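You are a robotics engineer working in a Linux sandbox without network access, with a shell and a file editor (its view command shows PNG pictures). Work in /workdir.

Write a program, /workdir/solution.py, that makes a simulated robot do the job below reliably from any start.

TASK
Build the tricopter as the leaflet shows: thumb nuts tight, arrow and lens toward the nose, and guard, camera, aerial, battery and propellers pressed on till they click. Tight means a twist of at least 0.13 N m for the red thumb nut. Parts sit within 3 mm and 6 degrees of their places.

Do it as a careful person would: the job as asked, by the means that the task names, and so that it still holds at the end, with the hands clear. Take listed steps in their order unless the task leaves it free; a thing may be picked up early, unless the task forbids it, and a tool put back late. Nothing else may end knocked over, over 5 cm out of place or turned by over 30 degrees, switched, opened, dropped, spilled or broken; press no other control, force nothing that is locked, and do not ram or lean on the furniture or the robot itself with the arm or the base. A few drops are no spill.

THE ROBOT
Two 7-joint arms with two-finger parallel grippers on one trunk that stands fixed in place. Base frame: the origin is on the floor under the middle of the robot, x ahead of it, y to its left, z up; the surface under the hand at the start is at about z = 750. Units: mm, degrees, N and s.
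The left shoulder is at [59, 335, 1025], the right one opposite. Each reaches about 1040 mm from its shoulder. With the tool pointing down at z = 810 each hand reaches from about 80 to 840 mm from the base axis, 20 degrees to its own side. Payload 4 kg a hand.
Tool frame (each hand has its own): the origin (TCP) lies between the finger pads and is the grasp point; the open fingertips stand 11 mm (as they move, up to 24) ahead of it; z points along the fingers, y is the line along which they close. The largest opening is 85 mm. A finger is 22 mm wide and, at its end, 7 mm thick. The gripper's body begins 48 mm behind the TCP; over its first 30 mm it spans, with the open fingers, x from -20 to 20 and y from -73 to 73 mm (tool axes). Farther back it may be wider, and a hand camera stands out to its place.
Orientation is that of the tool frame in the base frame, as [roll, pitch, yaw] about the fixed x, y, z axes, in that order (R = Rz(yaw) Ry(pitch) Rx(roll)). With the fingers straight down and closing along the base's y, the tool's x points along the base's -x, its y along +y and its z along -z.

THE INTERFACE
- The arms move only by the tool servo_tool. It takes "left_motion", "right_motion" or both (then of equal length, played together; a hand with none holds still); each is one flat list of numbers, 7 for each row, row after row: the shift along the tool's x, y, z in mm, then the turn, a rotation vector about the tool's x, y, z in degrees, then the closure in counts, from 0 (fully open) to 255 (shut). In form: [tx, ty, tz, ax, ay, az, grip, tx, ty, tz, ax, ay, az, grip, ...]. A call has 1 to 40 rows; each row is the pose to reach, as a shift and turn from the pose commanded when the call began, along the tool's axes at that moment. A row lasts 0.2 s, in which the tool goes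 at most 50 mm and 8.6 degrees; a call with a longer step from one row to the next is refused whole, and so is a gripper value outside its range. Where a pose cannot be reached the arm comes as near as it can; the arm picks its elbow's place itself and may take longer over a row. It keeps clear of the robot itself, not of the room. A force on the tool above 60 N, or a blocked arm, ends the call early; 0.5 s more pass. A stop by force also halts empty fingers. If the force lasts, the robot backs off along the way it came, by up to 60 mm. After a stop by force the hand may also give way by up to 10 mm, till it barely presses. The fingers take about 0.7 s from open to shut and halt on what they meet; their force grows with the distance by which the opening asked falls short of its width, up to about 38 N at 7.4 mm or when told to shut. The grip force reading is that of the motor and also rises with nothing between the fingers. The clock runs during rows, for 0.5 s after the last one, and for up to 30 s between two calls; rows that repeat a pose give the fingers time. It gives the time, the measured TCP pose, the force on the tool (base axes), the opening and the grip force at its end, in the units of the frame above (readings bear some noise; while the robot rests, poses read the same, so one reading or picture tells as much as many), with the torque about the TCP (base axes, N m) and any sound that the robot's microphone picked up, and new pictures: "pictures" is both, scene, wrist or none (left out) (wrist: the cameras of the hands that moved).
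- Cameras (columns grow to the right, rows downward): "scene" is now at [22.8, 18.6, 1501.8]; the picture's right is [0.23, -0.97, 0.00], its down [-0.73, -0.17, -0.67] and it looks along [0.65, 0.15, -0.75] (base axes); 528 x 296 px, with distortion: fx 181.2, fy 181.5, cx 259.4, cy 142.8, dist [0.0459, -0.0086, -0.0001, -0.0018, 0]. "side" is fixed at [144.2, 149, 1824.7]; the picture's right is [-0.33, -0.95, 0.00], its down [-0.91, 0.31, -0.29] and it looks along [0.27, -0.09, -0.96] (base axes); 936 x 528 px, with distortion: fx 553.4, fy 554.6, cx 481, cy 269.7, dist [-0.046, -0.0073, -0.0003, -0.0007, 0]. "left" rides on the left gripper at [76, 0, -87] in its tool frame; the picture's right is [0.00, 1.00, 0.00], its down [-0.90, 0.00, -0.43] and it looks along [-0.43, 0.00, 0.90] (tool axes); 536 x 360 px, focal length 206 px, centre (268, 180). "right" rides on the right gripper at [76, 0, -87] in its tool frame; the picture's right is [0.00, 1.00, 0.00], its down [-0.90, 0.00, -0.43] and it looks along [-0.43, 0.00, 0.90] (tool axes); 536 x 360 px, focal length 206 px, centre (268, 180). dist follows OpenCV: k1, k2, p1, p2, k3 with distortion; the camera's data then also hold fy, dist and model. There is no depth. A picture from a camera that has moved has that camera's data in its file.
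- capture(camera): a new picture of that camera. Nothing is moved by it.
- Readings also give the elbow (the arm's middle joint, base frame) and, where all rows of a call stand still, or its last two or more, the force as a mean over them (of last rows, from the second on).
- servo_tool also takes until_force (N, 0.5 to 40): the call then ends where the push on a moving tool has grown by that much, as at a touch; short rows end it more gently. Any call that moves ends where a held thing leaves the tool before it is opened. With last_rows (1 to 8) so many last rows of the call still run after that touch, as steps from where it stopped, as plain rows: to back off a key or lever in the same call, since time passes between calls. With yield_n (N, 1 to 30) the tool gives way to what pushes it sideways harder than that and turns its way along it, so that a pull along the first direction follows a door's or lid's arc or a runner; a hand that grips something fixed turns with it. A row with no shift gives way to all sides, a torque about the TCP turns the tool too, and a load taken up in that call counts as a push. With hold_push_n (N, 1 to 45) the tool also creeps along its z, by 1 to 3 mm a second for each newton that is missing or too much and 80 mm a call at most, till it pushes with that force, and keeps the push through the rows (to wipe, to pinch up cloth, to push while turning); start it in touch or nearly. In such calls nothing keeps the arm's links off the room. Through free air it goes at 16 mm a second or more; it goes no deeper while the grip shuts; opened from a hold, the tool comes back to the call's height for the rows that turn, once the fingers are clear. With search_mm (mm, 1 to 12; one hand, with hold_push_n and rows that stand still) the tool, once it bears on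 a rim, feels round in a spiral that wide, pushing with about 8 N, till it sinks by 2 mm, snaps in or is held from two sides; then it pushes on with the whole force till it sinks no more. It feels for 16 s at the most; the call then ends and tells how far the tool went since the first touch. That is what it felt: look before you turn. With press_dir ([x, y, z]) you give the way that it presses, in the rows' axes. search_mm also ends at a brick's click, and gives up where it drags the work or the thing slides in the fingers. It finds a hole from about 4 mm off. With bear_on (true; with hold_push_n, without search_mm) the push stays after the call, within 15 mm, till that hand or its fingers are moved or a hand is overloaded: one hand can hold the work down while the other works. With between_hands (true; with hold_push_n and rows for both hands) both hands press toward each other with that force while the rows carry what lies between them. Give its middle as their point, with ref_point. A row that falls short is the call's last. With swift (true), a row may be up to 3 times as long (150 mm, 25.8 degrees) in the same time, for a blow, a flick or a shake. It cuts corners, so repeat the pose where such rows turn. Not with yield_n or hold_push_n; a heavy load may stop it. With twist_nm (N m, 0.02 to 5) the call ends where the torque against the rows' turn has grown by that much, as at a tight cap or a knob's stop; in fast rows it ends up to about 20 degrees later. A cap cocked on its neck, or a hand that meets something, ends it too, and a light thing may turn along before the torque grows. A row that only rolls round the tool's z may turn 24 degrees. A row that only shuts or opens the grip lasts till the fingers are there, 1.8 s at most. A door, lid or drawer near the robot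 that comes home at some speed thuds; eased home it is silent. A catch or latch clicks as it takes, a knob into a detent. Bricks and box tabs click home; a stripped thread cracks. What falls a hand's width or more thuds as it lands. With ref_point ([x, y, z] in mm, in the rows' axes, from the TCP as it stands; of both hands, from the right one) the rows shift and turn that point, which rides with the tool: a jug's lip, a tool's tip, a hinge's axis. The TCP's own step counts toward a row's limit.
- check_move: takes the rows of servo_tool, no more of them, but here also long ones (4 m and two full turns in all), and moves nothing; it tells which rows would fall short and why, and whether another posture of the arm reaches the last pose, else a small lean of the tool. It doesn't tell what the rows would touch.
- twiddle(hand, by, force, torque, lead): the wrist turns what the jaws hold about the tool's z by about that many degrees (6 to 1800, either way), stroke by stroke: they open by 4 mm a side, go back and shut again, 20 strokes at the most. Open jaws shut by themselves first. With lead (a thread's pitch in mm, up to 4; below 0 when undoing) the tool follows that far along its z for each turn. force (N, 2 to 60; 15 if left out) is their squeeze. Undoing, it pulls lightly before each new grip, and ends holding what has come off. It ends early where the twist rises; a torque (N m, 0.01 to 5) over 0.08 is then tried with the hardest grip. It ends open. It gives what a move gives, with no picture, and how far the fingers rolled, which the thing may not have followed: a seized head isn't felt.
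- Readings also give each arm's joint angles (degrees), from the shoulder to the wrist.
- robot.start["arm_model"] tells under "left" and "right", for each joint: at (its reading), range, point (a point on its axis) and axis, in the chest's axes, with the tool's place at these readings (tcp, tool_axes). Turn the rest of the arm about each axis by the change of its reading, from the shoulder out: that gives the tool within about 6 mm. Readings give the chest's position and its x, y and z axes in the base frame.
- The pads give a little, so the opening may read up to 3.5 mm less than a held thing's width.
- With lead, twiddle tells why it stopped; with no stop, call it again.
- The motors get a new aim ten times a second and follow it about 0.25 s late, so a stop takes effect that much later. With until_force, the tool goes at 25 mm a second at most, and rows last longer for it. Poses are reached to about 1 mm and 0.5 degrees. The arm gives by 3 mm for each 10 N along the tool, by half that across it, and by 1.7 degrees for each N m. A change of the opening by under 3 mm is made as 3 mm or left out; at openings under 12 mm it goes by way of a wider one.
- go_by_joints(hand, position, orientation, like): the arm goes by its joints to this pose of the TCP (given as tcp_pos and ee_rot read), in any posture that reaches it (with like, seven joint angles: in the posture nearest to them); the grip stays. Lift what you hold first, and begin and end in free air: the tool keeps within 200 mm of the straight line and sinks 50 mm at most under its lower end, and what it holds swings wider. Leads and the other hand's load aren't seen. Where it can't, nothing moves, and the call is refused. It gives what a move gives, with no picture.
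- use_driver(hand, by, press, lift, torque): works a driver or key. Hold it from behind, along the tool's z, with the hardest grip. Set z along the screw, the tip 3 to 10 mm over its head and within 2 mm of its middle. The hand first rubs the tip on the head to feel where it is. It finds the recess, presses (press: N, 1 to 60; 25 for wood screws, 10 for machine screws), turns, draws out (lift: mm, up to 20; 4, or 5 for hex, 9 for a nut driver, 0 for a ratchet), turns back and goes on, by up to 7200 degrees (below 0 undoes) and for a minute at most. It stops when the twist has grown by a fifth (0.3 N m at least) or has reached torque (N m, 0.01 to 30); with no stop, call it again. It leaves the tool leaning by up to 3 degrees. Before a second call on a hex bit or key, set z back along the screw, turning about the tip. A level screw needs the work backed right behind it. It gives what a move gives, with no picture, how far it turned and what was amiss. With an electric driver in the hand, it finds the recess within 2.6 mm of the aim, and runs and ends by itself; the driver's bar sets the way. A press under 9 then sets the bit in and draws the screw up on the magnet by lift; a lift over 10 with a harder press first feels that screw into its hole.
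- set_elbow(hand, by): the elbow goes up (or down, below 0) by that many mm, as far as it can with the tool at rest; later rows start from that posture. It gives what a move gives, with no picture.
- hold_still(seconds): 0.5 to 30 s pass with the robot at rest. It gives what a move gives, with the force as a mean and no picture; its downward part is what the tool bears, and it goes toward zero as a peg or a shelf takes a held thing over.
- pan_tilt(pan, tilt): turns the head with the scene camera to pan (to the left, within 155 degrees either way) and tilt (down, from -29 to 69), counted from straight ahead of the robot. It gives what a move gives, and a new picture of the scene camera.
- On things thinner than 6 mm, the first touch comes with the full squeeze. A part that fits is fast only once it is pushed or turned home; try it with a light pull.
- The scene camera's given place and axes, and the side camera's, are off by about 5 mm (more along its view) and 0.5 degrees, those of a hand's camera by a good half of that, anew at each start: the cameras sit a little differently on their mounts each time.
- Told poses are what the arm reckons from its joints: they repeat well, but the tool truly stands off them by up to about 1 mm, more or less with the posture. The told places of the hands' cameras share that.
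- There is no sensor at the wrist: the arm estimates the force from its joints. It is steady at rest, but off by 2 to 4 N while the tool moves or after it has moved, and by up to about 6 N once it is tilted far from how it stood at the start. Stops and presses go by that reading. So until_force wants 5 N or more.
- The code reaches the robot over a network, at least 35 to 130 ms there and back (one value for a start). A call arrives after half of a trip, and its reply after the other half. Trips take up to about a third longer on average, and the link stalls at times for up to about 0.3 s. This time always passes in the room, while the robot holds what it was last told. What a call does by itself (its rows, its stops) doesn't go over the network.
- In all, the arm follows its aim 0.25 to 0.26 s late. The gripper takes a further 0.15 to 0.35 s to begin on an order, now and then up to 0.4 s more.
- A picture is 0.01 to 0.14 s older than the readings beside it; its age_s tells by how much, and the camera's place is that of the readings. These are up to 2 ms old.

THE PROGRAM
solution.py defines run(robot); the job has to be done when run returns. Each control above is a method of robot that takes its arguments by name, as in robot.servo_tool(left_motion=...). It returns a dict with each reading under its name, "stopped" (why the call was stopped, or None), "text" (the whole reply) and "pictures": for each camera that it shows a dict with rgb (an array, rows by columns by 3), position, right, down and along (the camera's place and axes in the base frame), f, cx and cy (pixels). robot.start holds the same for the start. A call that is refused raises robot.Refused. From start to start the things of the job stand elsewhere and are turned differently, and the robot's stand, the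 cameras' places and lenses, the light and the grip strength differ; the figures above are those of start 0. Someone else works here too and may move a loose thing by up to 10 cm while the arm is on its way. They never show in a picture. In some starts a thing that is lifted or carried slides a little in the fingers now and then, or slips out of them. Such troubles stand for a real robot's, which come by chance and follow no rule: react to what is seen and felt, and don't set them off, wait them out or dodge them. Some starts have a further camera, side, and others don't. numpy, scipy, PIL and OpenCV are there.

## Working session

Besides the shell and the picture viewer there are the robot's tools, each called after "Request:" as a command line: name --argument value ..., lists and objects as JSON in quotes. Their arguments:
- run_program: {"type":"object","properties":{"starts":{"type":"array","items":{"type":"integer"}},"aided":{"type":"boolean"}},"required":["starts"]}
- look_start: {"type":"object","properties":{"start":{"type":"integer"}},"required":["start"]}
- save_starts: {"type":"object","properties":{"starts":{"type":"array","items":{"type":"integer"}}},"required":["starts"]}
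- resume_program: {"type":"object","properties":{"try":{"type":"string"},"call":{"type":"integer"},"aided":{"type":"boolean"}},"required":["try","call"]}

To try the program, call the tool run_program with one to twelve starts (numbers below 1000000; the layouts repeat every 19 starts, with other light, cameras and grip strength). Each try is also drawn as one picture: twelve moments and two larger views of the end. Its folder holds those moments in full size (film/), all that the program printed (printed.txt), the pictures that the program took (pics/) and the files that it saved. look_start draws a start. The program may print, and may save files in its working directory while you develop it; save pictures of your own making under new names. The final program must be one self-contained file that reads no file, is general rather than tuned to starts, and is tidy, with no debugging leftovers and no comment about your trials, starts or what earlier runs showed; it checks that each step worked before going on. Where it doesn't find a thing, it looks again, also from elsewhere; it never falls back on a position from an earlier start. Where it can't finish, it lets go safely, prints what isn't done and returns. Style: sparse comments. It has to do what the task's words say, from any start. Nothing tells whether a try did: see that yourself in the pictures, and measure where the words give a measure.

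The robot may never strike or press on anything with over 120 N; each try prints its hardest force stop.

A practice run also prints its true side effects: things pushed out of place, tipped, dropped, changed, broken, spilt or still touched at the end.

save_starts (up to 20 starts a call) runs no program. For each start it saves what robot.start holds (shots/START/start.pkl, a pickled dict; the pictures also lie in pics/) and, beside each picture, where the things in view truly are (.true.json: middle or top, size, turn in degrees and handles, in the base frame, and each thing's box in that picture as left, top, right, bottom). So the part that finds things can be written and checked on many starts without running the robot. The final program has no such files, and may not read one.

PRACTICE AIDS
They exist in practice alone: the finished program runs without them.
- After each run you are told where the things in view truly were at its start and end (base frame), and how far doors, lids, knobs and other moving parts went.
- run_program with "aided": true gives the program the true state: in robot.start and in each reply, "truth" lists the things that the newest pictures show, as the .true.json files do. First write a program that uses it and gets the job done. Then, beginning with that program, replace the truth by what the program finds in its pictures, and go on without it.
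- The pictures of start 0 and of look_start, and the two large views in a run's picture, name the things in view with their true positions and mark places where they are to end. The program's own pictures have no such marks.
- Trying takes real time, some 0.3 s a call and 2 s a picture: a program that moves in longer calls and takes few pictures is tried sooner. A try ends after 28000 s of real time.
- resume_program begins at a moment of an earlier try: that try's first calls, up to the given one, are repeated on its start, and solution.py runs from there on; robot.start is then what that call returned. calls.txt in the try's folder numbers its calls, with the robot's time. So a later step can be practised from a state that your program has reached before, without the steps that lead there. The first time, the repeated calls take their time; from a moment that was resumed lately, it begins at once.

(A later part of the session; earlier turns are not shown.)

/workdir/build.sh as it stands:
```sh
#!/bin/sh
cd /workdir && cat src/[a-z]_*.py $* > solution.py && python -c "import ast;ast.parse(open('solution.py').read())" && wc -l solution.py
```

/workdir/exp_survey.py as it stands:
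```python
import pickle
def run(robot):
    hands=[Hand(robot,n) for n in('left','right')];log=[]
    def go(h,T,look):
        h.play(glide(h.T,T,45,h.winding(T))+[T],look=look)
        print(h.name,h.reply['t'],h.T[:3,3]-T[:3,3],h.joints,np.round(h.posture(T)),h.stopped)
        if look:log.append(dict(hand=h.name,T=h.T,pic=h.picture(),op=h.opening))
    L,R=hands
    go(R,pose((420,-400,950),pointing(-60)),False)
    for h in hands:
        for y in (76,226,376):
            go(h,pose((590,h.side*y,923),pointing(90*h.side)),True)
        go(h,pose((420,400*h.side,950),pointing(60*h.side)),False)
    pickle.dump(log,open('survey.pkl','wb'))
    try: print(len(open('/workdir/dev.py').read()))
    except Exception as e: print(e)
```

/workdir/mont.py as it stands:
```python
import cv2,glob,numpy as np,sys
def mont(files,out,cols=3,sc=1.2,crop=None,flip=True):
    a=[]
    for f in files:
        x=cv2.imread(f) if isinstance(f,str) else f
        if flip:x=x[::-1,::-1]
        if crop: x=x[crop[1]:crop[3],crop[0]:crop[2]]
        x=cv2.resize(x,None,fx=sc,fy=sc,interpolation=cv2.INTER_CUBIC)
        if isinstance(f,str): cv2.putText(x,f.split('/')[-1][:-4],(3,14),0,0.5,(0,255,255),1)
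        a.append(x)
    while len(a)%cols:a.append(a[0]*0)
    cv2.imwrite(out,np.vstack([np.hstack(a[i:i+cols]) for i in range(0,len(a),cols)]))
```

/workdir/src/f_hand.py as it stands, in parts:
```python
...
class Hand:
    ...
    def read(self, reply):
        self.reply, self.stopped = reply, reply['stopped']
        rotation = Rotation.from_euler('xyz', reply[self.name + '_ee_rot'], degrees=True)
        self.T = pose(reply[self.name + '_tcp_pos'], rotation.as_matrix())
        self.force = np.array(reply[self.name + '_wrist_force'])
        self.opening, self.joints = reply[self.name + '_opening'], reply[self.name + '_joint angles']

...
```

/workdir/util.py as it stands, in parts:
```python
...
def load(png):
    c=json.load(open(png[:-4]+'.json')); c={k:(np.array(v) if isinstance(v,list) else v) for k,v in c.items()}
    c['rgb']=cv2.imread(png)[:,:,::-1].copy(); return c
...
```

Request:
run_program --starts '[0,1,2,3,4,5,6,7,8,9]'

```text
start 0: the program ran to its end; ended at 20 s after 9 calls; force stops 0; side effects: none; picture: runs/005_start0/film.png
truly, at the start (base frame, mm): motor arm middle [356.0, 235.0, 768.0], turned -105.0 degrees; motor arm middle [316.0, 100.0, 768.0], turned -91.0 degrees; motor arm middle [457.0, 322.0, 768.0], turned 100.0 degrees; clamp plate middle [564.0, 321.0, 756.0], turned -72.0 degrees; damper sleeve middle [560.0, 167.0, 756.0], turned 154.0 degrees; damper sleeve middle [425.0, -70.0, 756.0], turned 84.0 degrees; damper sleeve middle [512.0, 135.0, 756.0], turned 149.0 degrees; damper sleeve middle [587.0, -145.0, 756.0], turned -114.0 degrees; flight board middle [640.0, -195.0, 764.0], turned -69.0 degrees; red thumb nut middle [509.0, 191.0, 757.0], turned 151.0 degrees; red thumb nut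 middle [499.0, -108.0, 757.0], turned -54.0 degrees; red thumb nut middle [404.0, 143.0, 757.0], turned -135.0 degrees; board guard middle [562.0, -91.0, 760.0], turned -70.0 degrees; small camera middle [781.0, -267.0, 760.0], turned 31.0 degrees; flight battery middle [434.0, -194.0, 759.0], turned -80.0 degrees; stub aerial middle [417.0, -249.0, 756.0], turned -68.0 degrees
truly, at the end (base frame, mm): motor arm middle [356.0, 235.0, 768.0], turned -105.0 degrees; motor arm middle [316.0, 100.0, 768.0], turned -91.0 degrees; motor arm middle [457.0, 322.0, 768.0], turned 100.0 degrees; clamp plate middle [564.0, 321.0, 756.0], turned -72.0 degrees; damper sleeve middle [425.0, -70.0, 756.0], turned 84.0 degrees; damper sleeve middle [512.0, 135.0, 756.0], turned 149.0 degrees; damper sleeve middle [587.0, -145.0, 756.0], turned -114.0 degrees; flight board middle [640.0, -195.0, 764.0], turned -69.0 degrees; red thumb nut middle [509.0, 191.0, 757.0], turned 151.0 degrees; red thumb nut middle [499.0, -108.0, 757.0], turned -54.0 degrees; red thumb nut middle [404.0, 143.0, 757.0], turned -135.0 degrees; board guard middle [562.0, -91.0, 760.0], turned -70.0 degrees; small camera middle [781.0, -267.0, 760.0], turned 31.0 degrees; flight battery middle [434.0, -194.0, 759.0], turned -80.0 degrees; stub aerial middle [417.0, -249.0, 756.0], turned -68.0 degrees; green propeller middle [538.0, -264.0, 757.0], turned -177.0 degrees
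right 2.6 [-0.6 -0.3  0.2] [-49.1, 21.6, -50.0, 107.8, 19.0, 59.5, 111.4] [437.  57. 130.] None
left 6.0 [ 0.2  0.  -0.2] [15.1, 45.6, -22.4, 64.0, 16.6, 73.5, 53.8] [626.  72.  64.] None
left 7.8 [ 0.4 -0.2  0. ] [-2.1, 39.3, -23.5, 76.5, 15.6, 67.2, 67.4] [581.  66.  78.] None
left 9.6 [-0.3  0.1 -0.3] [-18.2, 38.2, -23.3, 78.5, 15.6, 66.3, 83.2] [572.  65.  94.] None
left 11.4 [ 0.  -0.3  0. ] [-38.7, 17.9, -35.3, 108.1, 12.3, 57.7, 118.4] [435.  57. 130.] None
right 14.2 [ 0.5 -0.1 -0.7] [10.8, 47.4, -32.2, 64.1, 24.1, 74.6, 49.3] [627.  72.  64.] None
right 16.0 [ 0.9 -0.7  0.9] [-7.7, 41.7, -34.7, 76.2, 23.9, 69.2, 61.4] [582.  66.  78.] None
right 17.7 [ 0.1  0.1 -0.1] [-23.9, 40.8, -34.5, 77.8, 23.5, 68.7, 77.3] [573.  65.  94.] None
right 19.5 [-0.3  0.   0.2] [-49.7, 21.6, -50.8, 108.0, 19.4, 59.2, 110.9] [437.  57. 130.] None
4031

start 1: the program ran to its end; ended at 20 s after 9 calls; force stops 0; side effects: none; picture: runs/005_start1/film.png
truly, at the start (base frame, mm): motor arm middle [369.0, 281.0, 768.0], turned -54.0 degrees; motor arm middle [557.0, 274.0, 768.0], turned -108.0 degrees; motor arm middle [508.0, 141.0, 768.0], turned -146.0 degrees; clamp plate middle [723.0, 319.0, 756.0], turned 162.0 degrees; damper sleeve middle [516.0, -73.0, 756.0], turned -101.0 degrees; damper sleeve middle [624.0, 129.0, 756.0], turned 61.0 degrees; damper sleeve middle [390.0, -95.0, 756.0], turned 48.0 degrees; damper sleeve middle [543.0, -112.0, 756.0], turned 155.0 degrees; flight board middle [522.0, -212.0, 764.0], turned -55.0 degrees; red thumb nut middle [676.0, 131.0, 757.0], turned -131.0 degrees; red thumb nut middle [381.0, 10.0, 757.0], turned 19.0 degrees; red thumb nut middle [417.0, 153.0, 757.0], turned -177.0 degrees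; board guard middle [339.0, -234.0, 760.0], turned 101.0 degrees; small camera middle [591.0, -281.0, 760.0], turned -115.0 degrees; flight battery middle [412.0, -309.0, 759.0], turned -75.0 degrees; stub aerial middle [567.0, -68.0, 756.0], turned 178.0 degrees
truly, at the end (base frame, mm): motor arm middle [369.0, 281.0, 768.0], turned -54.0 degrees; motor arm middle [557.0, 274.0, 768.0], turned -108.0 degrees; motor arm middle [508.0, 141.0, 768.0], turned -146.0 degrees; clamp plate middle [723.0, 319.0, 756.0], turned 162.0 degrees; damper sleeve middle [516.0, -73.0, 756.0], turned -101.0 degrees; damper sleeve middle [624.0, 129.0, 756.0], turned 61.0 degrees; damper sleeve middle [390.0, -95.0, 756.0], turned 48.0 degrees; damper sleeve middle [543.0, -112.0, 756.0], turned 155.0 degrees; flight board middle [522.0, -212.0, 764.0], turned -55.0 degrees; red thumb nut middle [676.0, 131.0, 757.0], turned -131.0 degrees; red thumb nut middle [381.0, 10.0, 757.0], turned 19.0 degrees; red thumb nut middle [417.0, 153.0, 757.0], turned -177.0 degrees; board guard middle [339.0, -234.0, 760.0], turned 101.0 degrees; small camera middle [591.0, -281.0, 760.0], turned -115.0 degrees; flight battery middle [412.0, -309.0, 759.0], turned -75.0 degrees; stub aerial middle [567.0, -68.0, 756.0], turned 178.0 degrees
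right 2.6 [0. 0. 0.] [-59.0, 29.9, -68.9, 107.5, 31.0, 64.4, 98.4] [437.  57. 130.] None
left 6.1 [-0.3 -0.3  0. ] [19.5, 44.2, -12.9, 64.5, 9.7, 72.3, 58.1] [626.  72.  64.] None
left 8.0 [-0.3  0.4 -0.3] [3.0, 37.8, -14.0, 77.1, 9.1, 66.0, 72.2] [581.  66.  78.] None
left 9.8 [ 1.2 -0.1 -0.9] [-13.1, 37.4, -14.0, 78.0, 9.1, 66.1, 88.1] [572.  65.  94.] None
left 11.7 [0.  0.4 0.6] [-30.5, 16.1, -24.1, 108.4, 7.8, 57.1, 123.1] [436.  57. 130.] None
right 14.5 [-0.8  0.7 -0.8] [6.2, 50.8, -45.1, 63.6, 34.2, 78.1, 43.5] [628.  73.  64.] None
right 16.4 [ 0.4 -1.3  0.4] [-13.4, 45.6, -47.8, 75.9, 33.6, 72.7, 54.8] [582.  66.  79.] None
right 18.2 [-0.4  0.  -0.6] [-30.6, 45.1, -49.0, 77.9, 33.9, 71.9, 69.5] [574.  65.  94.] None
right 20.1 [-0.1  0.8  0.4] [-58.3, 29.4, -68.1, 107.5, 30.6, 64.4, 98.7] [437.  57. 130.] None
4031

start 2: the program ran to its end; ended at 19 s after 9 calls; force stops 0; side effects: none; picture: runs/005_start2/film.png
truly, at the start (base frame, mm): motor arm middle [547.0, 185.0, 768.0], turned 173.0 degrees; motor arm middle [487.0, 314.0, 768.0], turned -73.0 degrees; motor arm middle [413.0, 197.0, 768.0], turned -18.0 degrees; clamp plate middle [607.0, 363.0, 756.0], turned 180.0 degrees; damper sleeve middle [457.0, 8.0, 756.0], turned 167.0 degrees; damper sleeve middle [711.0, -124.0, 756.0], turned 140.0 degrees; damper sleeve middle [602.0, 268.0, 756.0], turned -66.0 degrees; damper sleeve middle [719.0, -196.0, 756.0], turned 25.0 degrees; flight board middle [651.0, -85.0, 764.0], turned -110.0 degrees; red thumb nut middle [418.0, 318.0, 757.0], turned -101.0 degrees; red thumb nut middle [681.0, 259.0, 757.0], turned -113.0 degrees; red thumb nut middle [694.0, 356.0, 757.0], turned 141.0 degrees; board guard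 middle [649.0, -208.0, 760.0], turned 176.0 degrees; small camera middle [808.0, -249.0, 760.0], turned 123.0 degrees; flight battery middle [564.0, -129.0, 759.0], turned -79.0 degrees; stub aerial middle [636.0, -11.0, 756.0], turned 82.0 degrees
truly, at the end (base frame, mm): motor arm middle [547.0, 185.0, 768.0], turned 173.0 degrees; motor arm middle [487.0, 314.0, 768.0], turned -73.0 degrees; motor arm middle [413.0, 197.0, 768.0], turned -18.0 degrees; clamp plate middle [607.0, 363.0, 756.0], turned 180.0 degrees; damper sleeve middle [457.0, 8.0, 756.0], turned 167.0 degrees; damper sleeve middle [711.0, -124.0, 756.0], turned 140.0 degrees; damper sleeve middle [602.0, 268.0, 756.0], turned -66.0 degrees; damper sleeve middle [719.0, -196.0, 756.0], turned 25.0 degrees; flight board middle [651.0, -85.0, 764.0], turned -110.0 degrees; red thumb nut middle [418.0, 318.0, 757.0], turned -101.0 degrees; red thumb nut middle [681.0, 259.0, 757.0], turned -113.0 degrees; red thumb nut middle [694.0, 356.0, 757.0], turned 141.0 degrees; board guard middle [649.0, -208.0, 760.0], turned 176.0 degrees; small camera middle [808.0, -249.0, 760.0], turned 123.0 degrees; flight battery middle [564.0, -129.0, 759.0], turned -79.0 degrees; stub aerial middle [636.0, -11.0, 756.0], turned 82.0 degrees
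right 2.6 [-0.5 -0.2 -0.2] [-42.4, 19.0, -40.3, 108.0, 14.5, 58.3, 115.8] [436.  57. 130.] None
left 6.0 [-0.3 -0.2  0.5] [14.3, 45.8, -24.1, 64.1, 17.8, 73.6, 53.1] [627.  72.  64.] None
left 7.7 [-0.1  0.5  0.3] [-2.9, 39.6, -25.1, 76.6, 16.9, 67.4, 66.4] [581.  66.  78.] None
left 9.5 [ 0.7  0.2 -0.6] [-19.2, 38.7, -25.0, 78.4, 16.6, 66.5, 82.4] [572.  65.  94.] None
left 11.3 [-0.3 -0.1 -0.1] [-40.3, 18.4, -37.2, 108.0, 13.0, 58.0, 117.7] [436.  57. 130.] None
right 14.1 [0.1 0.7 0.9] [13.0, 46.3, -27.0, 63.8, 19.8, 74.1, 52.3] [627.  72.  64.] None
right 15.8 [-1.  -0.3  0.8] [-4.4, 39.7, -27.8, 77.2, 18.8, 67.2, 64.8] [581.  66.  78.] None
right 17.6 [0.2 0.1 0.4] [-21.3, 39.4, -29.0, 78.2, 19.4, 67.4, 80.2] [572.  65.  94.] None
right 19.4 [-0.6  0.2  0.5] [-43.5, 19.4, -42.0, 107.8, 15.3, 58.6, 114.8] [436.  57. 130.] None
4031

start 3: the program ran to its end; ended at 20 s after 9 calls; force stops 0; side effects: none; picture: runs/005_start3/film.png
truly, at the start (base frame, mm): motor arm middle [614.0, 195.0, 768.0], turned 171.0 degrees; motor arm middle [449.0, 2.0, 768.0], turned -65.0 degrees; motor arm middle [410.0, 317.0, 768.0], turned 149.0 degrees; clamp plate middle [704.0, 353.0, 756.0], turned -14.0 degrees; damper sleeve middle [660.0, -20.0, 756.0], turned -125.0 degrees; damper sleeve middle [418.0, 127.0, 756.0], turned 157.0 degrees; damper sleeve middle [710.0, 7.0, 756.0], turned 131.0 degrees; damper sleeve middle [459.0, -105.0, 756.0], turned 176.0 degrees; flight board middle [680.0, -70.0, 764.0], turned -91.0 degrees; red thumb nut middle [703.0, 275.0, 757.0], turned -75.0 degrees; red thumb nut middle [434.0, 177.0, 757.0], turned -45.0 degrees; red thumb nut middle [635.0, 250.0, 757.0], turned -57.0 degrees; board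 guard middle [413.0, -218.0, 760.0], turned 130.0 degrees; small camera middle [584.0, -134.0, 760.0], turned -63.0 degrees; flight battery middle [739.0, -298.0, 759.0], turned -162.0 degrees; stub aerial middle [377.0, -133.0, 756.0], turned -3.0 degrees
truly, at the end (base frame, mm): motor arm middle [614.0, 195.0, 768.0], turned 171.0 degrees; motor arm middle [449.0, 2.0, 768.0], turned -65.0 degrees; motor arm middle [410.0, 317.0, 768.0], turned 149.0 degrees; clamp plate middle [704.0, 353.0, 756.0], turned -14.0 degrees; damper sleeve middle [660.0, -20.0, 756.0], turned -125.0 degrees; damper sleeve middle [418.0, 127.0, 756.0], turned 157.0 degrees; damper sleeve middle [710.0, 7.0, 756.0], turned 131.0 degrees; damper sleeve middle [459.0, -105.0, 756.0], turned 176.0 degrees; flight board middle [680.0, -70.0, 764.0], turned -91.0 degrees; red thumb nut middle [703.0, 275.0, 757.0], turned -75.0 degrees; red thumb nut middle [434.0, 177.0, 757.0], turned -45.0 degrees; red thumb nut middle [635.0, 250.0, 757.0], turned -57.0 degrees; board guard middle [413.0, -218.0, 760.0], turned 130.0 degrees; small camera middle [584.0, -134.0, 760.0], turned -63.0 degrees; flight battery middle [739.0, -298.0, 759.0], turned -162.0 degrees; stub aerial middle [377.0, -133.0, 756.0], turned -3.0 degrees
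right 2.6 [-0.5 -0.3 -0.3] [-48.5, 21.5, -49.5, 107.8, 19.1, 59.5, 111.0] [437.  57. 130.] None
left 6.2 [0.  0.3 0.1] [17.2, 44.8, -17.5, 64.3, 12.9, 72.7, 56.3] [626.  72.  64.] None
left 8.0 [ 0.1 -0.1  0. ] [0.8, 38.5, -18.3, 76.7, 12.4, 66.7, 69.8] [580.  66.  78.] None
left 9.8 [-1.1  0.5 -0.8] [-15.9, 37.4, -18.4, 78.9, 11.8, 65.5, 85.8] [571.  65.  94.] None
left 11.6 [ 0.6 -0.3  0.7] [-34.3, 17.0, -29.4, 107.9, 9.9, 57.8, 120.9] [435.  57. 130.] None
right 14.5 [-0.3  0.5  2. ] [10.7, 47.1, -32.3, 64.0, 23.7, 74.8, 49.6] [627.  72.  64.] None
right 16.3 [-0.3  0.   0.6] [-7.5, 41.5, -34.5, 76.5, 23.8, 69.0, 61.4] [582.  66.  78.] None
right 18.1 [ 0.1  0.3 -1.1] [-24.0, 40.6, -34.4, 78.4, 23.4, 67.9, 77.4] [573.  65.  94.] None
right 19.9 [0.  0.4 0.8] [-49.5, 22.0, -50.9, 107.6, 19.5, 59.8, 110.5] [437.  57. 130.] None
4031

start 4: the program ran to its end; ended at 20 s after 9 calls; force stops 0; side effects: none; picture: runs/005_start4/film.png
truly, at the start (base frame, mm): motor arm middle [534.0, 236.0, 768.0], turned 91.0 degrees; motor arm middle [412.0, 89.0, 768.0], turned 52.0 degrees; motor arm middle [422.0, 258.0, 768.0], turned 163.0 degrees; clamp plate middle [636.0, 370.0, 756.0], turned 67.0 degrees; damper sleeve middle [662.0, -262.0, 756.0], turned -105.0 degrees; damper sleeve middle [637.0, 155.0, 756.0], turned 67.0 degrees; damper sleeve middle [743.0, -214.0, 756.0], turned 144.0 degrees; damper sleeve middle [698.0, 179.0, 756.0], turned -129.0 degrees; flight board middle [745.0, -94.0, 764.0], turned -103.0 degrees; red thumb nut middle [403.0, 382.0, 757.0], turned 139.0 degrees; red thumb nut middle [493.0, 406.0, 757.0], turned 171.0 degrees; red thumb nut middle [627.0, 245.0, 757.0], turned -118.0 degrees; board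 guard middle [515.0, -47.0, 760.0], turned -24.0 degrees; small camera middle [699.0, -30.0, 760.0], turned -104.0 degrees; flight battery middle [428.0, -39.0, 759.0], turned 72.0 degrees; stub aerial middle [698.0, -188.0, 756.0], turned 91.0 degrees
truly, at the end (base frame, mm): motor arm middle [534.0, 236.0, 768.0], turned 91.0 degrees; motor arm middle [412.0, 89.0, 768.0], turned 52.0 degrees; motor arm middle [422.0, 258.0, 768.0], turned 163.0 degrees; clamp plate middle [636.0, 370.0, 756.0], turned 67.0 degrees; damper sleeve middle [662.0, -262.0, 756.0], turned -105.0 degrees; damper sleeve middle [637.0, 155.0, 756.0], turned 67.0 degrees; damper sleeve middle [743.0, -214.0, 756.0], turned 144.0 degrees; damper sleeve middle [698.0, 179.0, 756.0], turned -129.0 degrees; flight board middle [745.0, -94.0, 764.0], turned -103.0 degrees; red thumb nut middle [403.0, 382.0, 757.0], turned 139.0 degrees; red thumb nut middle [493.0, 406.0, 757.0], turned 171.0 degrees; red thumb nut middle [627.0, 245.0, 757.0], turned -118.0 degrees; board guard middle [515.0, -47.0, 760.0], turned -24.0 degrees; small camera middle [699.0, -30.0, 760.0], turned -104.0 degrees; flight battery middle [428.0, -39.0, 759.0], turned 72.0 degrees; stub aerial middle [698.0, -188.0, 756.0], turned 91.0 degrees
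right 2.6 [-0.3 -0.5  0. ] [-31.1, 16.2, -24.5, 108.5, 7.6, 56.9, 123.1] [435.  57. 130.] None
left 6.0 [ 0.  -0.1 -0.9] [24.7, 43.6, -1.6, 64.7, 1.1, 71.9, 63.6] [626.  72.  64.] None
left 8.0 [0.4 0.3 0.6] [10.5, 36.7, -0.7, 77.5, 0.4, 65.3, 78.8] [580.  66.  78.] None
left 9.8 [-0.1  0.5  0.2] [-5.8, 36.1, -1.1, 78.8, 0.6, 65.3, 94.7] [571.  65.  94.] None
left 11.6 [ 0.8 -0.1  0.4] [-17.1, 14.8, -7.4, 108.6, 2.3, 56.8, 128.9] [435.  57. 130.] None
right 14.4 [-1.7  1.1 -1.6] [17.7, 44.8, -17.1, 64.5, 12.7, 72.6, 56.3] [626.  72.  64.] None
right 16.3 [ 0.5 -0.7  0.2] [1.0, 38.5, -17.9, 76.4, 12.2, 66.9, 70.1] [580.  66.  78.] None
right 18.1 [-0.6  0.7 -1.2] [-15.5, 37.6, -18.0, 78.5, 11.6, 65.9, 85.9] [571.  65.  94.] None
right 19.9 [0.  0.4 0. ] [-34.0, 16.7, -28.9, 108.5, 9.7, 57.0, 120.9] [435.  57. 130.] None
4031

start 5: the program ran to its end; ended at 19 s after 9 calls; force stops 0; side effects: none; picture: runs/005_start5/film.png
truly, at the start (base frame, mm): motor arm middle [459.0, 189.0, 768.0], turned -165.0 degrees; motor arm middle [472.0, 367.0, 768.0], turned -136.0 degrees; motor arm middle [562.0, 334.0, 768.0], turned -77.0 degrees; clamp plate middle [662.0, 234.0, 756.0], turned 90.0 degrees; damper sleeve middle [773.0, 2.0, 756.0], turned 171.0 degrees; damper sleeve middle [630.0, -167.0, 756.0], turned -90.0 degrees; damper sleeve middle [671.0, -166.0, 756.0], turned -166.0 degrees; damper sleeve middle [602.0, -61.0, 756.0], turned -95.0 degrees; flight board middle [662.0, -80.0, 764.0], turned -71.0 degrees; red thumb nut middle [565.0, 191.0, 757.0], turned -83.0 degrees; red thumb nut middle [701.0, 0.0, 757.0], turned -93.0 degrees; red thumb nut middle [758.0, 247.0, 757.0], turned 177.0 degrees; board guard middle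 [577.0, -136.0, 760.0], turned 155.0 degrees; small camera middle [465.0, -112.0, 760.0], turned -54.0 degrees; flight battery middle [783.0, -188.0, 759.0], turned 24.0 degrees; stub aerial middle [777.0, -66.0, 756.0], turned -3.0 degrees
truly, at the end (base frame, mm): motor arm middle [459.0, 189.0, 768.0], turned -165.0 degrees; motor arm middle [472.0, 367.0, 768.0], turned -136.0 degrees; motor arm middle [562.0, 334.0, 768.0], turned -77.0 degrees; clamp plate middle [662.0, 234.0, 756.0], turned 90.0 degrees; damper sleeve middle [773.0, 2.0, 756.0], turned 171.0 degrees; damper sleeve middle [630.0, -167.0, 756.0], turned -90.0 degrees; damper sleeve middle [671.0, -166.0, 756.0], turned -166.0 degrees; damper sleeve middle [602.0, -61.0, 756.0], turned -95.0 degrees; flight board middle [662.0, -80.0, 764.0], turned -71.0 degrees; red thumb nut middle [565.0, 191.0, 757.0], turned -83.0 degrees; red thumb nut middle [701.0, 0.0, 757.0], turned -93.0 degrees; red thumb nut middle [758.0, 247.0, 757.0], turned 177.0 degrees; board guard middle [577.0, -136.0, 760.0], turned 155.0 degrees; small camera middle [465.0, -112.0, 760.0], turned -54.0 degrees; flight battery middle [783.0, -188.0, 759.0], turned 24.0 degrees; stub aerial middle [777.0, -66.0, 756.0], turned -3.0 degrees
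right 2.6 [-0.2 -0.2 -0.3] [-49.6, 21.8, -50.7, 107.9, 19.4, 59.3, 110.9] [437.  57. 130.] None
left 6.0 [ 0.6 -0.2 -0.1] [19.9, 44.4, -11.5, 64.0, 8.3, 72.6, 59.4] [627.  72.  64.] None
left 7.7 [-1.1  0.6 -0.2] [3.9, 37.5, -12.3, 77.3, 8.1, 65.8, 72.7] [581.  66.  78.] None
left 9.5 [-0.1 -0.2  0.6] [-12.1, 36.7, -12.3, 78.7, 8.2, 65.5, 88.7] [572.  65.  94.] None
left 11.3 [-0.8 -0.3 -0.5] [-27.8, 15.7, -20.6, 108.6, 6.3, 56.8, 124.4] [436.  57. 130.] None
right 14.0 [ 0.5 -0.1 -0.8] [10.7, 47.6, -32.7, 63.7, 24.4, 75.0, 49.3] [627.  72.  64.] None
right 15.8 [-0.7 -0.6  1. ] [-8.1, 41.8, -35.6, 76.3, 24.4, 69.4, 61.0] [582.  66.  78.] None
right 17.6 [0.  0.2 0. ] [-24.4, 40.9, -35.3, 78.1, 23.9, 68.4, 76.6] [573.  65.  94.] None
right 19.4 [-0.7  0.4  0.3] [-50.2, 22.0, -51.9, 107.9, 20.1, 59.7, 110.2] [437.  57. 130.] None
4031

start 6: the program ran to its end; ended at 26 s after 10 calls; force stops 0; side effects: none; picture: runs/005_start6/film.png
truly, at the start (base frame, mm): motor arm middle [405.0, 236.0, 768.0], turned -114.0 degrees; motor arm middle [479.0, 265.0, 768.0], turned -92.0 degrees; motor arm middle [607.0, 134.0, 768.0], turned 97.0 degrees; clamp plate middle [682.0, 262.0, 756.0], turned -169.0 degrees; damper sleeve middle [458.0, -295.0, 756.0], turned 56.0 degrees; damper sleeve middle [506.0, -169.0, 756.0], turned 99.0 degrees; damper sleeve middle [360.0, -91.0, 756.0], turned 98.0 degrees; damper sleeve middle [582.0, -302.0, 756.0], turned 6.0 degrees; flight board middle [673.0, -159.0, 764.0], turned -51.0 degrees; red thumb nut middle [543.0, 111.0, 757.0], turned 178.0 degrees; red thumb nut middle [418.0, 88.0, 757.0], turned 126.0 degrees; red thumb nut middle [694.0, 109.0, 757.0], turned -135.0 degrees; board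 guard middle [539.0, -234.0, 760.0], turned 58.0 degrees; small camera middle [442.0, -68.0, 760.0], turned -16.0 degrees; flight battery middle [729.0, -23.0, 759.0], turned -179.0 degrees; stub aerial middle [392.0, -176.0, 756.0], turned -71.0 degrees
truly, at the end (base frame, mm): motor arm middle [405.0, 236.0, 768.0], turned -114.0 degrees; motor arm middle [479.0, 265.0, 768.0], turned -92.0 degrees; motor arm middle [607.0, 134.0, 768.0], turned 97.0 degrees; clamp plate middle [682.0, 262.0, 756.0], turned -169.0 degrees; damper sleeve middle [458.0, -295.0, 756.0], turned 56.0 degrees; damper sleeve middle [506.0, -169.0, 756.0], turned 99.0 degrees; damper sleeve middle [360.0, -91.0, 756.0], turned 98.0 degrees; damper sleeve middle [582.0, -302.0, 756.0], turned 6.0 degrees; flight board middle [673.0, -159.0, 764.0], turned -51.0 degrees; red thumb nut middle [543.0, 111.0, 757.0], turned 178.0 degrees; red thumb nut middle [418.0, 88.0, 757.0], turned 126.0 degrees; red thumb nut middle [694.0, 109.0, 757.0], turned -135.0 degrees; board guard middle [539.0, -234.0, 760.0], turned 58.0 degrees; small camera middle [442.0, -68.0, 760.0], turned -16.0 degrees; flight battery middle [729.0, -23.0, 759.0], turned -179.0 degrees; stub aerial middle [392.0, -176.0, 756.0], turned -71.0 degrees
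right 9.2 [-0.1 -0.1 -0.8] [-17.8, 14.6, -8.1, 109.0, 2.5, 56.4, 128.6] [432.  56. 130.] None
left 12.5 [ 0.2  0.  -0.5] [26.8, 43.4, 2.6, 64.9, -1.8, 71.8, 65.7] [623.  72.  64.] None
left 14.3 [-0.3  0.2  0.3] [12.8, 36.8, 3.2, 77.3, -2.1, 65.8, 80.7] [578.  66.  78.] None
left 16.0 [-0.7  0.3 -0.3] [-2.4, 35.8, 4.7, 79.4, -3.0, 64.8, 97.5] [569.  65.  94.] None
left 17.8 [ 0.4 -1.2  0.7] [-14.0, 14.5, -3.4, 108.6, 0.7, 57.0, 130.1] [433.  56. 130.] None
right 20.6 [0.  0.7 1. ] [24.4, 43.5, -2.2, 64.5, 1.4, 72.1, 63.7] [623.  72.  64.] None
right 22.4 [-0.3 -0.7 -0.1] [9.0, 37.1, -3.2, 77.1, 1.9, 65.9, 77.9] [577.  66.  78.] None
right 24.1 [-1.   0.   1.3] [-5.8, 35.8, -1.4, 79.2, 1.2, 64.9, 93.9] [568.  65.  94.] None
right 25.9 [-0.4  0.9 -0.4] [-19.3, 14.6, -10.1, 109.2, 3.1, 56.2, 127.7] [432.  56. 130.] None
4031

start 7: the program ran to its end; ended at 20 s after 9 calls; force stops 0; side effects: none; picture: runs/005_start7/film.png
truly, at the start (base frame, mm): motor arm middle [379.0, 227.0, 768.0], turned 98.0 degrees; motor arm middle [427.0, 368.0, 768.0], turned -76.0 degrees; motor arm middle [566.0, 222.0, 768.0], turned 107.0 degrees; clamp plate middle [694.0, 227.0, 756.0], turned 73.0 degrees; damper sleeve middle [564.0, -138.0, 756.0], turned 58.0 degrees; damper sleeve middle [754.0, -84.0, 756.0], turned -162.0 degrees; damper sleeve middle [762.0, 312.0, 756.0], turned 10.0 degrees; damper sleeve middle [694.0, -122.0, 756.0], turned 85.0 degrees; flight board middle [568.0, -48.0, 764.0], turned -111.0 degrees; red thumb nut middle [585.0, 365.0, 757.0], turned -139.0 degrees; red thumb nut middle [467.0, 233.0, 757.0], turned 115.0 degrees; red thumb nut middle [656.0, 385.0, 757.0], turned -107.0 degrees; board guard middle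 [643.0, -46.0, 760.0], turned -16.0 degrees; small camera middle [476.0, -41.0, 760.0], turned 23.0 degrees; flight battery middle [513.0, -207.0, 759.0], turned -110.0 degrees; stub aerial middle [442.0, 49.0, 756.0], turned -84.0 degrees
truly, at the end (base frame, mm): motor arm middle [379.0, 227.0, 768.0], turned 98.0 degrees; motor arm middle [427.0, 368.0, 768.0], turned -76.0 degrees; motor arm middle [566.0, 222.0, 768.0], turned 107.0 degrees; clamp plate middle [694.0, 227.0, 756.0], turned 73.0 degrees; damper sleeve middle [564.0, -138.0, 756.0], turned 58.0 degrees; damper sleeve middle [754.0, -84.0, 756.0], turned -162.0 degrees; damper sleeve middle [762.0, 312.0, 756.0], turned 10.0 degrees; damper sleeve middle [694.0, -122.0, 756.0], turned 85.0 degrees; flight board middle [568.0, -48.0, 764.0], turned -111.0 degrees; red thumb nut middle [585.0, 365.0, 757.0], turned -139.0 degrees; red thumb nut middle [467.0, 233.0, 757.0], turned 115.0 degrees; red thumb nut middle [656.0, 385.0, 757.0], turned -107.0 degrees; board guard middle [643.0, -46.0, 760.0], turned -16.0 degrees; small camera middle [476.0, -41.0, 760.0], turned 23.0 degrees; flight battery middle [513.0, -207.0, 759.0], turned -110.0 degrees; stub aerial middle [442.0, 49.0, 756.0], turned -84.0 degrees
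right 2.6 [ 0.2  0.1 -0.3] [-39.7, 18.2, -36.3, 108.0, 12.5, 57.9, 118.1] [436.  57. 130.] None
left 6.0 [-0.2 -0.2 -0.4] [19.8, 44.2, -11.9, 64.5, 8.7, 72.2, 59.0] [626.  72.  64.] None
left 7.7 [-0.1  0.4  0.7] [3.7, 37.8, -12.8, 76.8, 8.4, 66.4, 72.9] [580.  66.  78.] None
left 9.5 [-0.7  0.2 -0.3] [-12.5, 36.8, -12.8, 78.9, 8.3, 65.3, 88.4] [572.  65.  94.] None
left 11.4 [-0.4  0.   0.8] [-28.0, 15.5, -20.9, 108.6, 6.6, 56.8, 124.3] [435.  57. 130.] None
right 14.2 [ 0.5  0.  -0.3] [14.2, 45.9, -24.4, 64.0, 18.2, 73.5, 53.0] [627.  72.  64.] None
right 16.0 [-0.7 -0.8  0.3] [-2.9, 39.5, -25.3, 76.6, 17.2, 67.5, 66.2] [581.  66.  78.] None
right 17.7 [-0.4  0.3 -0.1] [-19.2, 38.6, -25.2, 78.5, 16.9, 66.6, 82.1] [572.  65.  94.] None
right 19.5 [ 0.2  0.6 -0.6] [-40.4, 18.4, -37.5, 108.2, 13.2, 57.7, 116.9] [436.  57. 130.] None
4031

start 8: the program ran to its end; ended at 20 s after 9 calls; force stops 0; side effects: none; picture: runs/005_start8/film.png
truly, at the start (base frame, mm): motor arm middle [540.0, 209.0, 768.0], turned 159.0 degrees; motor arm middle [527.0, 320.0, 768.0], turned 60.0 degrees; motor arm middle [371.0, 126.0, 768.0], turned -81.0 degrees; clamp plate middle [832.0, 325.0, 756.0], turned 47.0 degrees; damper sleeve middle [617.0, -42.0, 756.0], turned 7.0 degrees; damper sleeve middle [400.0, -139.0, 756.0], turned -151.0 degrees; damper sleeve middle [610.0, -147.0, 756.0], turned 51.0 degrees; damper sleeve middle [687.0, -56.0, 756.0], turned -51.0 degrees; flight board middle [719.0, -118.0, 764.0], turned -68.0 degrees; red thumb nut middle [631.0, 217.0, 757.0], turned 124.0 degrees; red thumb nut middle [449.0, 218.0, 757.0], turned -39.0 degrees; red thumb nut middle [717.0, 78.0, 757.0], turned 155.0 degrees; board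 guard middle [528.0, -169.0, 760.0], turned -138.0 degrees; small camera middle [444.0, 99.0, 760.0], turned 108.0 degrees; flight battery middle [626.0, -252.0, 759.0], turned -103.0 degrees; stub aerial middle [460.0, -71.0, 756.0], turned 116.0 degrees
truly, at the end (base frame, mm): motor arm middle [540.0, 209.0, 768.0], turned 159.0 degrees; motor arm middle [527.0, 320.0, 768.0], turned 60.0 degrees; motor arm middle [371.0, 126.0, 768.0], turned -81.0 degrees; clamp plate middle [832.0, 325.0, 756.0], turned 47.0 degrees; damper sleeve middle [617.0, -42.0, 756.0], turned 7.0 degrees; damper sleeve middle [400.0, -139.0, 756.0], turned -151.0 degrees; damper sleeve middle [610.0, -147.0, 756.0], turned 51.0 degrees; damper sleeve middle [687.0, -56.0, 756.0], turned -51.0 degrees; flight board middle [719.0, -118.0, 764.0], turned -68.0 degrees; red thumb nut middle [631.0, 217.0, 757.0], turned 124.0 degrees; red thumb nut middle [449.0, 218.0, 757.0], turned -39.0 degrees; red thumb nut middle [717.0, 78.0, 757.0], turned 155.0 degrees; board guard middle [528.0, -169.0, 760.0], turned -138.0 degrees; small camera middle [444.0, 99.0, 760.0], turned 108.0 degrees; flight battery middle [626.0, -252.0, 759.0], turned -103.0 degrees; stub aerial middle [460.0, -71.0, 756.0], turned 116.0 degrees
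right 2.6 [-0.2 -0.2  0. ] [-48.0, 20.9, -48.1, 108.0, 17.9, 58.9, 112.7] [436.  57. 130.] None
left 6.0 [ 0.6 -0.1  0.3] [21.2, 44.0, -8.9, 64.3, 6.5, 72.2, 60.3] [626.  72.  64.] None
left 7.8 [-0.4 -0.2  0.1] [5.4, 37.5, -9.8, 76.9, 6.5, 66.1, 74.1] [580.  66.  78.] None
left 9.6 [0.7 0.1 0. ] [-9.9, 36.5, -8.4, 78.7, 5.4, 65.2, 90.8] [571.  65.  94.] None
left 11.4 [ 0.1  0.4 -0.2] [-25.7, 15.5, -17.9, 108.6, 5.5, 56.8, 125.6] [435.  57. 130.] None
right 14.2 [ 1.   0.3 -1.4] [11.6, 47.7, -31.0, 63.1, 23.2, 75.3, 49.9] [627.  72.  64.] None
right 16.0 [ 0.1 -1.1 -0.5] [-7.3, 41.4, -33.6, 76.5, 23.0, 68.8, 62.0] [581.  66.  78.] None
right 17.8 [ 0.1  0.2 -0.2] [-23.6, 40.4, -33.6, 78.2, 22.6, 68.0, 77.9] [572.  65.  94.] None
right 19.6 [-0.5 -0.2  0.2] [-49.0, 21.4, -49.8, 107.9, 18.9, 59.3, 111.5] [436.  57. 130.] None
4031

start 9: the program ran to its end; ended at 27 s after 10 calls; force stops 0; side effects: none; picture: runs/005_start9/film.png
truly, at the start (base frame, mm): motor arm middle [427.0, 174.0, 768.0], turned -83.0 degrees; motor arm middle [734.0, 253.0, 768.0], turned -94.0 degrees; motor arm middle [629.0, 153.0, 768.0], turned -58.0 degrees; clamp plate middle [580.0, 300.0, 756.0], turned 47.0 degrees; damper sleeve middle [742.0, -274.0, 756.0], turned -84.0 degrees; damper sleeve middle [527.0, 154.0, 756.0], turned -103.0 degrees; damper sleeve middle [739.0, 70.0, 756.0], turned 132.0 degrees; damper sleeve middle [741.0, -99.0, 756.0], turned -139.0 degrees; flight board middle [696.0, -155.0, 764.0], turned -64.0 degrees; red thumb nut middle [443.0, 77.0, 757.0], turned 147.0 degrees; red thumb nut middle [473.0, 312.0, 757.0], turned 29.0 degrees; red thumb nut middle [657.0, -83.0, 757.0], turned -155.0 degrees; board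 guard middle [487.0, -284.0, 760.0], turned 23.0 degrees; small camera middle [741.0, -212.0, 760.0], turned -95.0 degrees; flight battery middle [601.0, -212.0, 759.0], turned -92.0 degrees; stub aerial middle [622.0, -265.0, 756.0], turned 165.0 degrees
truly, at the end (base frame, mm): motor arm middle [427.0, 174.0, 768.0], turned -83.0 degrees; motor arm middle [734.0, 253.0, 768.0], turned -94.0 degrees; motor arm middle [629.0, 153.0, 768.0], turned -58.0 degrees; clamp plate middle [580.0, 300.0, 756.0], turned 47.0 degrees; damper sleeve middle [742.0, -274.0, 756.0], turned -84.0 degrees; damper sleeve middle [527.0, 154.0, 756.0], turned -103.0 degrees; damper sleeve middle [739.0, 70.0, 756.0], turned 132.0 degrees; damper sleeve middle [741.0, -99.0, 756.0], turned -139.0 degrees; flight board middle [696.0, -155.0, 764.0], turned -64.0 degrees; red thumb nut middle [443.0, 77.0, 757.0], turned 147.0 degrees; red thumb nut middle [473.0, 312.0, 757.0], turned 29.0 degrees; red thumb nut middle [657.0, -83.0, 757.0], turned -155.0 degrees; board guard middle [487.0, -284.0, 760.0], turned 23.0 degrees; small camera middle [741.0, -212.0, 760.0], turned -95.0 degrees; flight battery middle [601.0, -212.0, 759.0], turned -92.0 degrees; stub aerial middle [622.0, -265.0, 756.0], turned 165.0 degrees
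right 9.3 [-0.6  0.1  0. ] [-7.2, 14.2, 4.6, 109.2, -1.0, 56.7, 131.9] [432.  56. 130.] None
left 12.7 [ 0.6 -0.7  0.4] [19.9, 44.4, -12.0, 63.9, 8.8, 72.8, 59.0] [625.  72.  64.] None
left 14.6 [-0.8  0.5 -0.6] [3.5, 37.8, -12.9, 77.0, 8.3, 66.1, 72.5] [579.  66.  78.] None
left 16.4 [ 0.3  0.4 -0.1] [-12.5, 36.7, -12.9, 79.0, 8.7, 64.9, 88.7] [570.  65.  94.] None
left 18.2 [-0.5 -1.   0.7] [-29.4, 15.8, -23.0, 108.5, 7.3, 57.0, 123.1] [434.  57. 130.] None
right 21.1 [-1.   1.7  1.7] [29.3, 43.1, 7.6, 65.0, -5.6, 72.0, 68.2] [623.  72.  64.] None
right 23.0 [ 0.  -1.5  0.2] [14.4, 36.8, 6.5, 77.5, -4.5, 65.8, 82.6] [577.  66.  78.] None
right 24.9 [ 0.1  0.3 -0.6] [-0.6, 36.3, 7.6, 78.7, -4.7, 65.8, 98.7] [568.  65.  94.] None
right 26.8 [-0.7  0.  -0.7] [-9.7, 14.0, 1.8, 109.7, -0.5, 56.0, 131.8] [432.  56. 130.] None
4031
```

```bash
cd /workdir && sed -i '/print(/d; /except Exception/d' exp_survey.py && ./build.sh exp_survey.py && ls runs/005_start0 && python - <<'EOF'
exec(open('/workdir/dev.py').read())
ims=[]
for st in (1,):
    for l in pickle.load(open(f'/workdir/runs/005_start{st}/survey.pkl','rb')):
        ims.append(l['pic']['rgb'][:,:,::-1].copy())
mont(ims,'/tmp/a.png',3,1.1)
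EOF
```

```text
717 solution.py
calls.txt
film
film.png
pics
printed.txt
solution.py
survey.pkl
```

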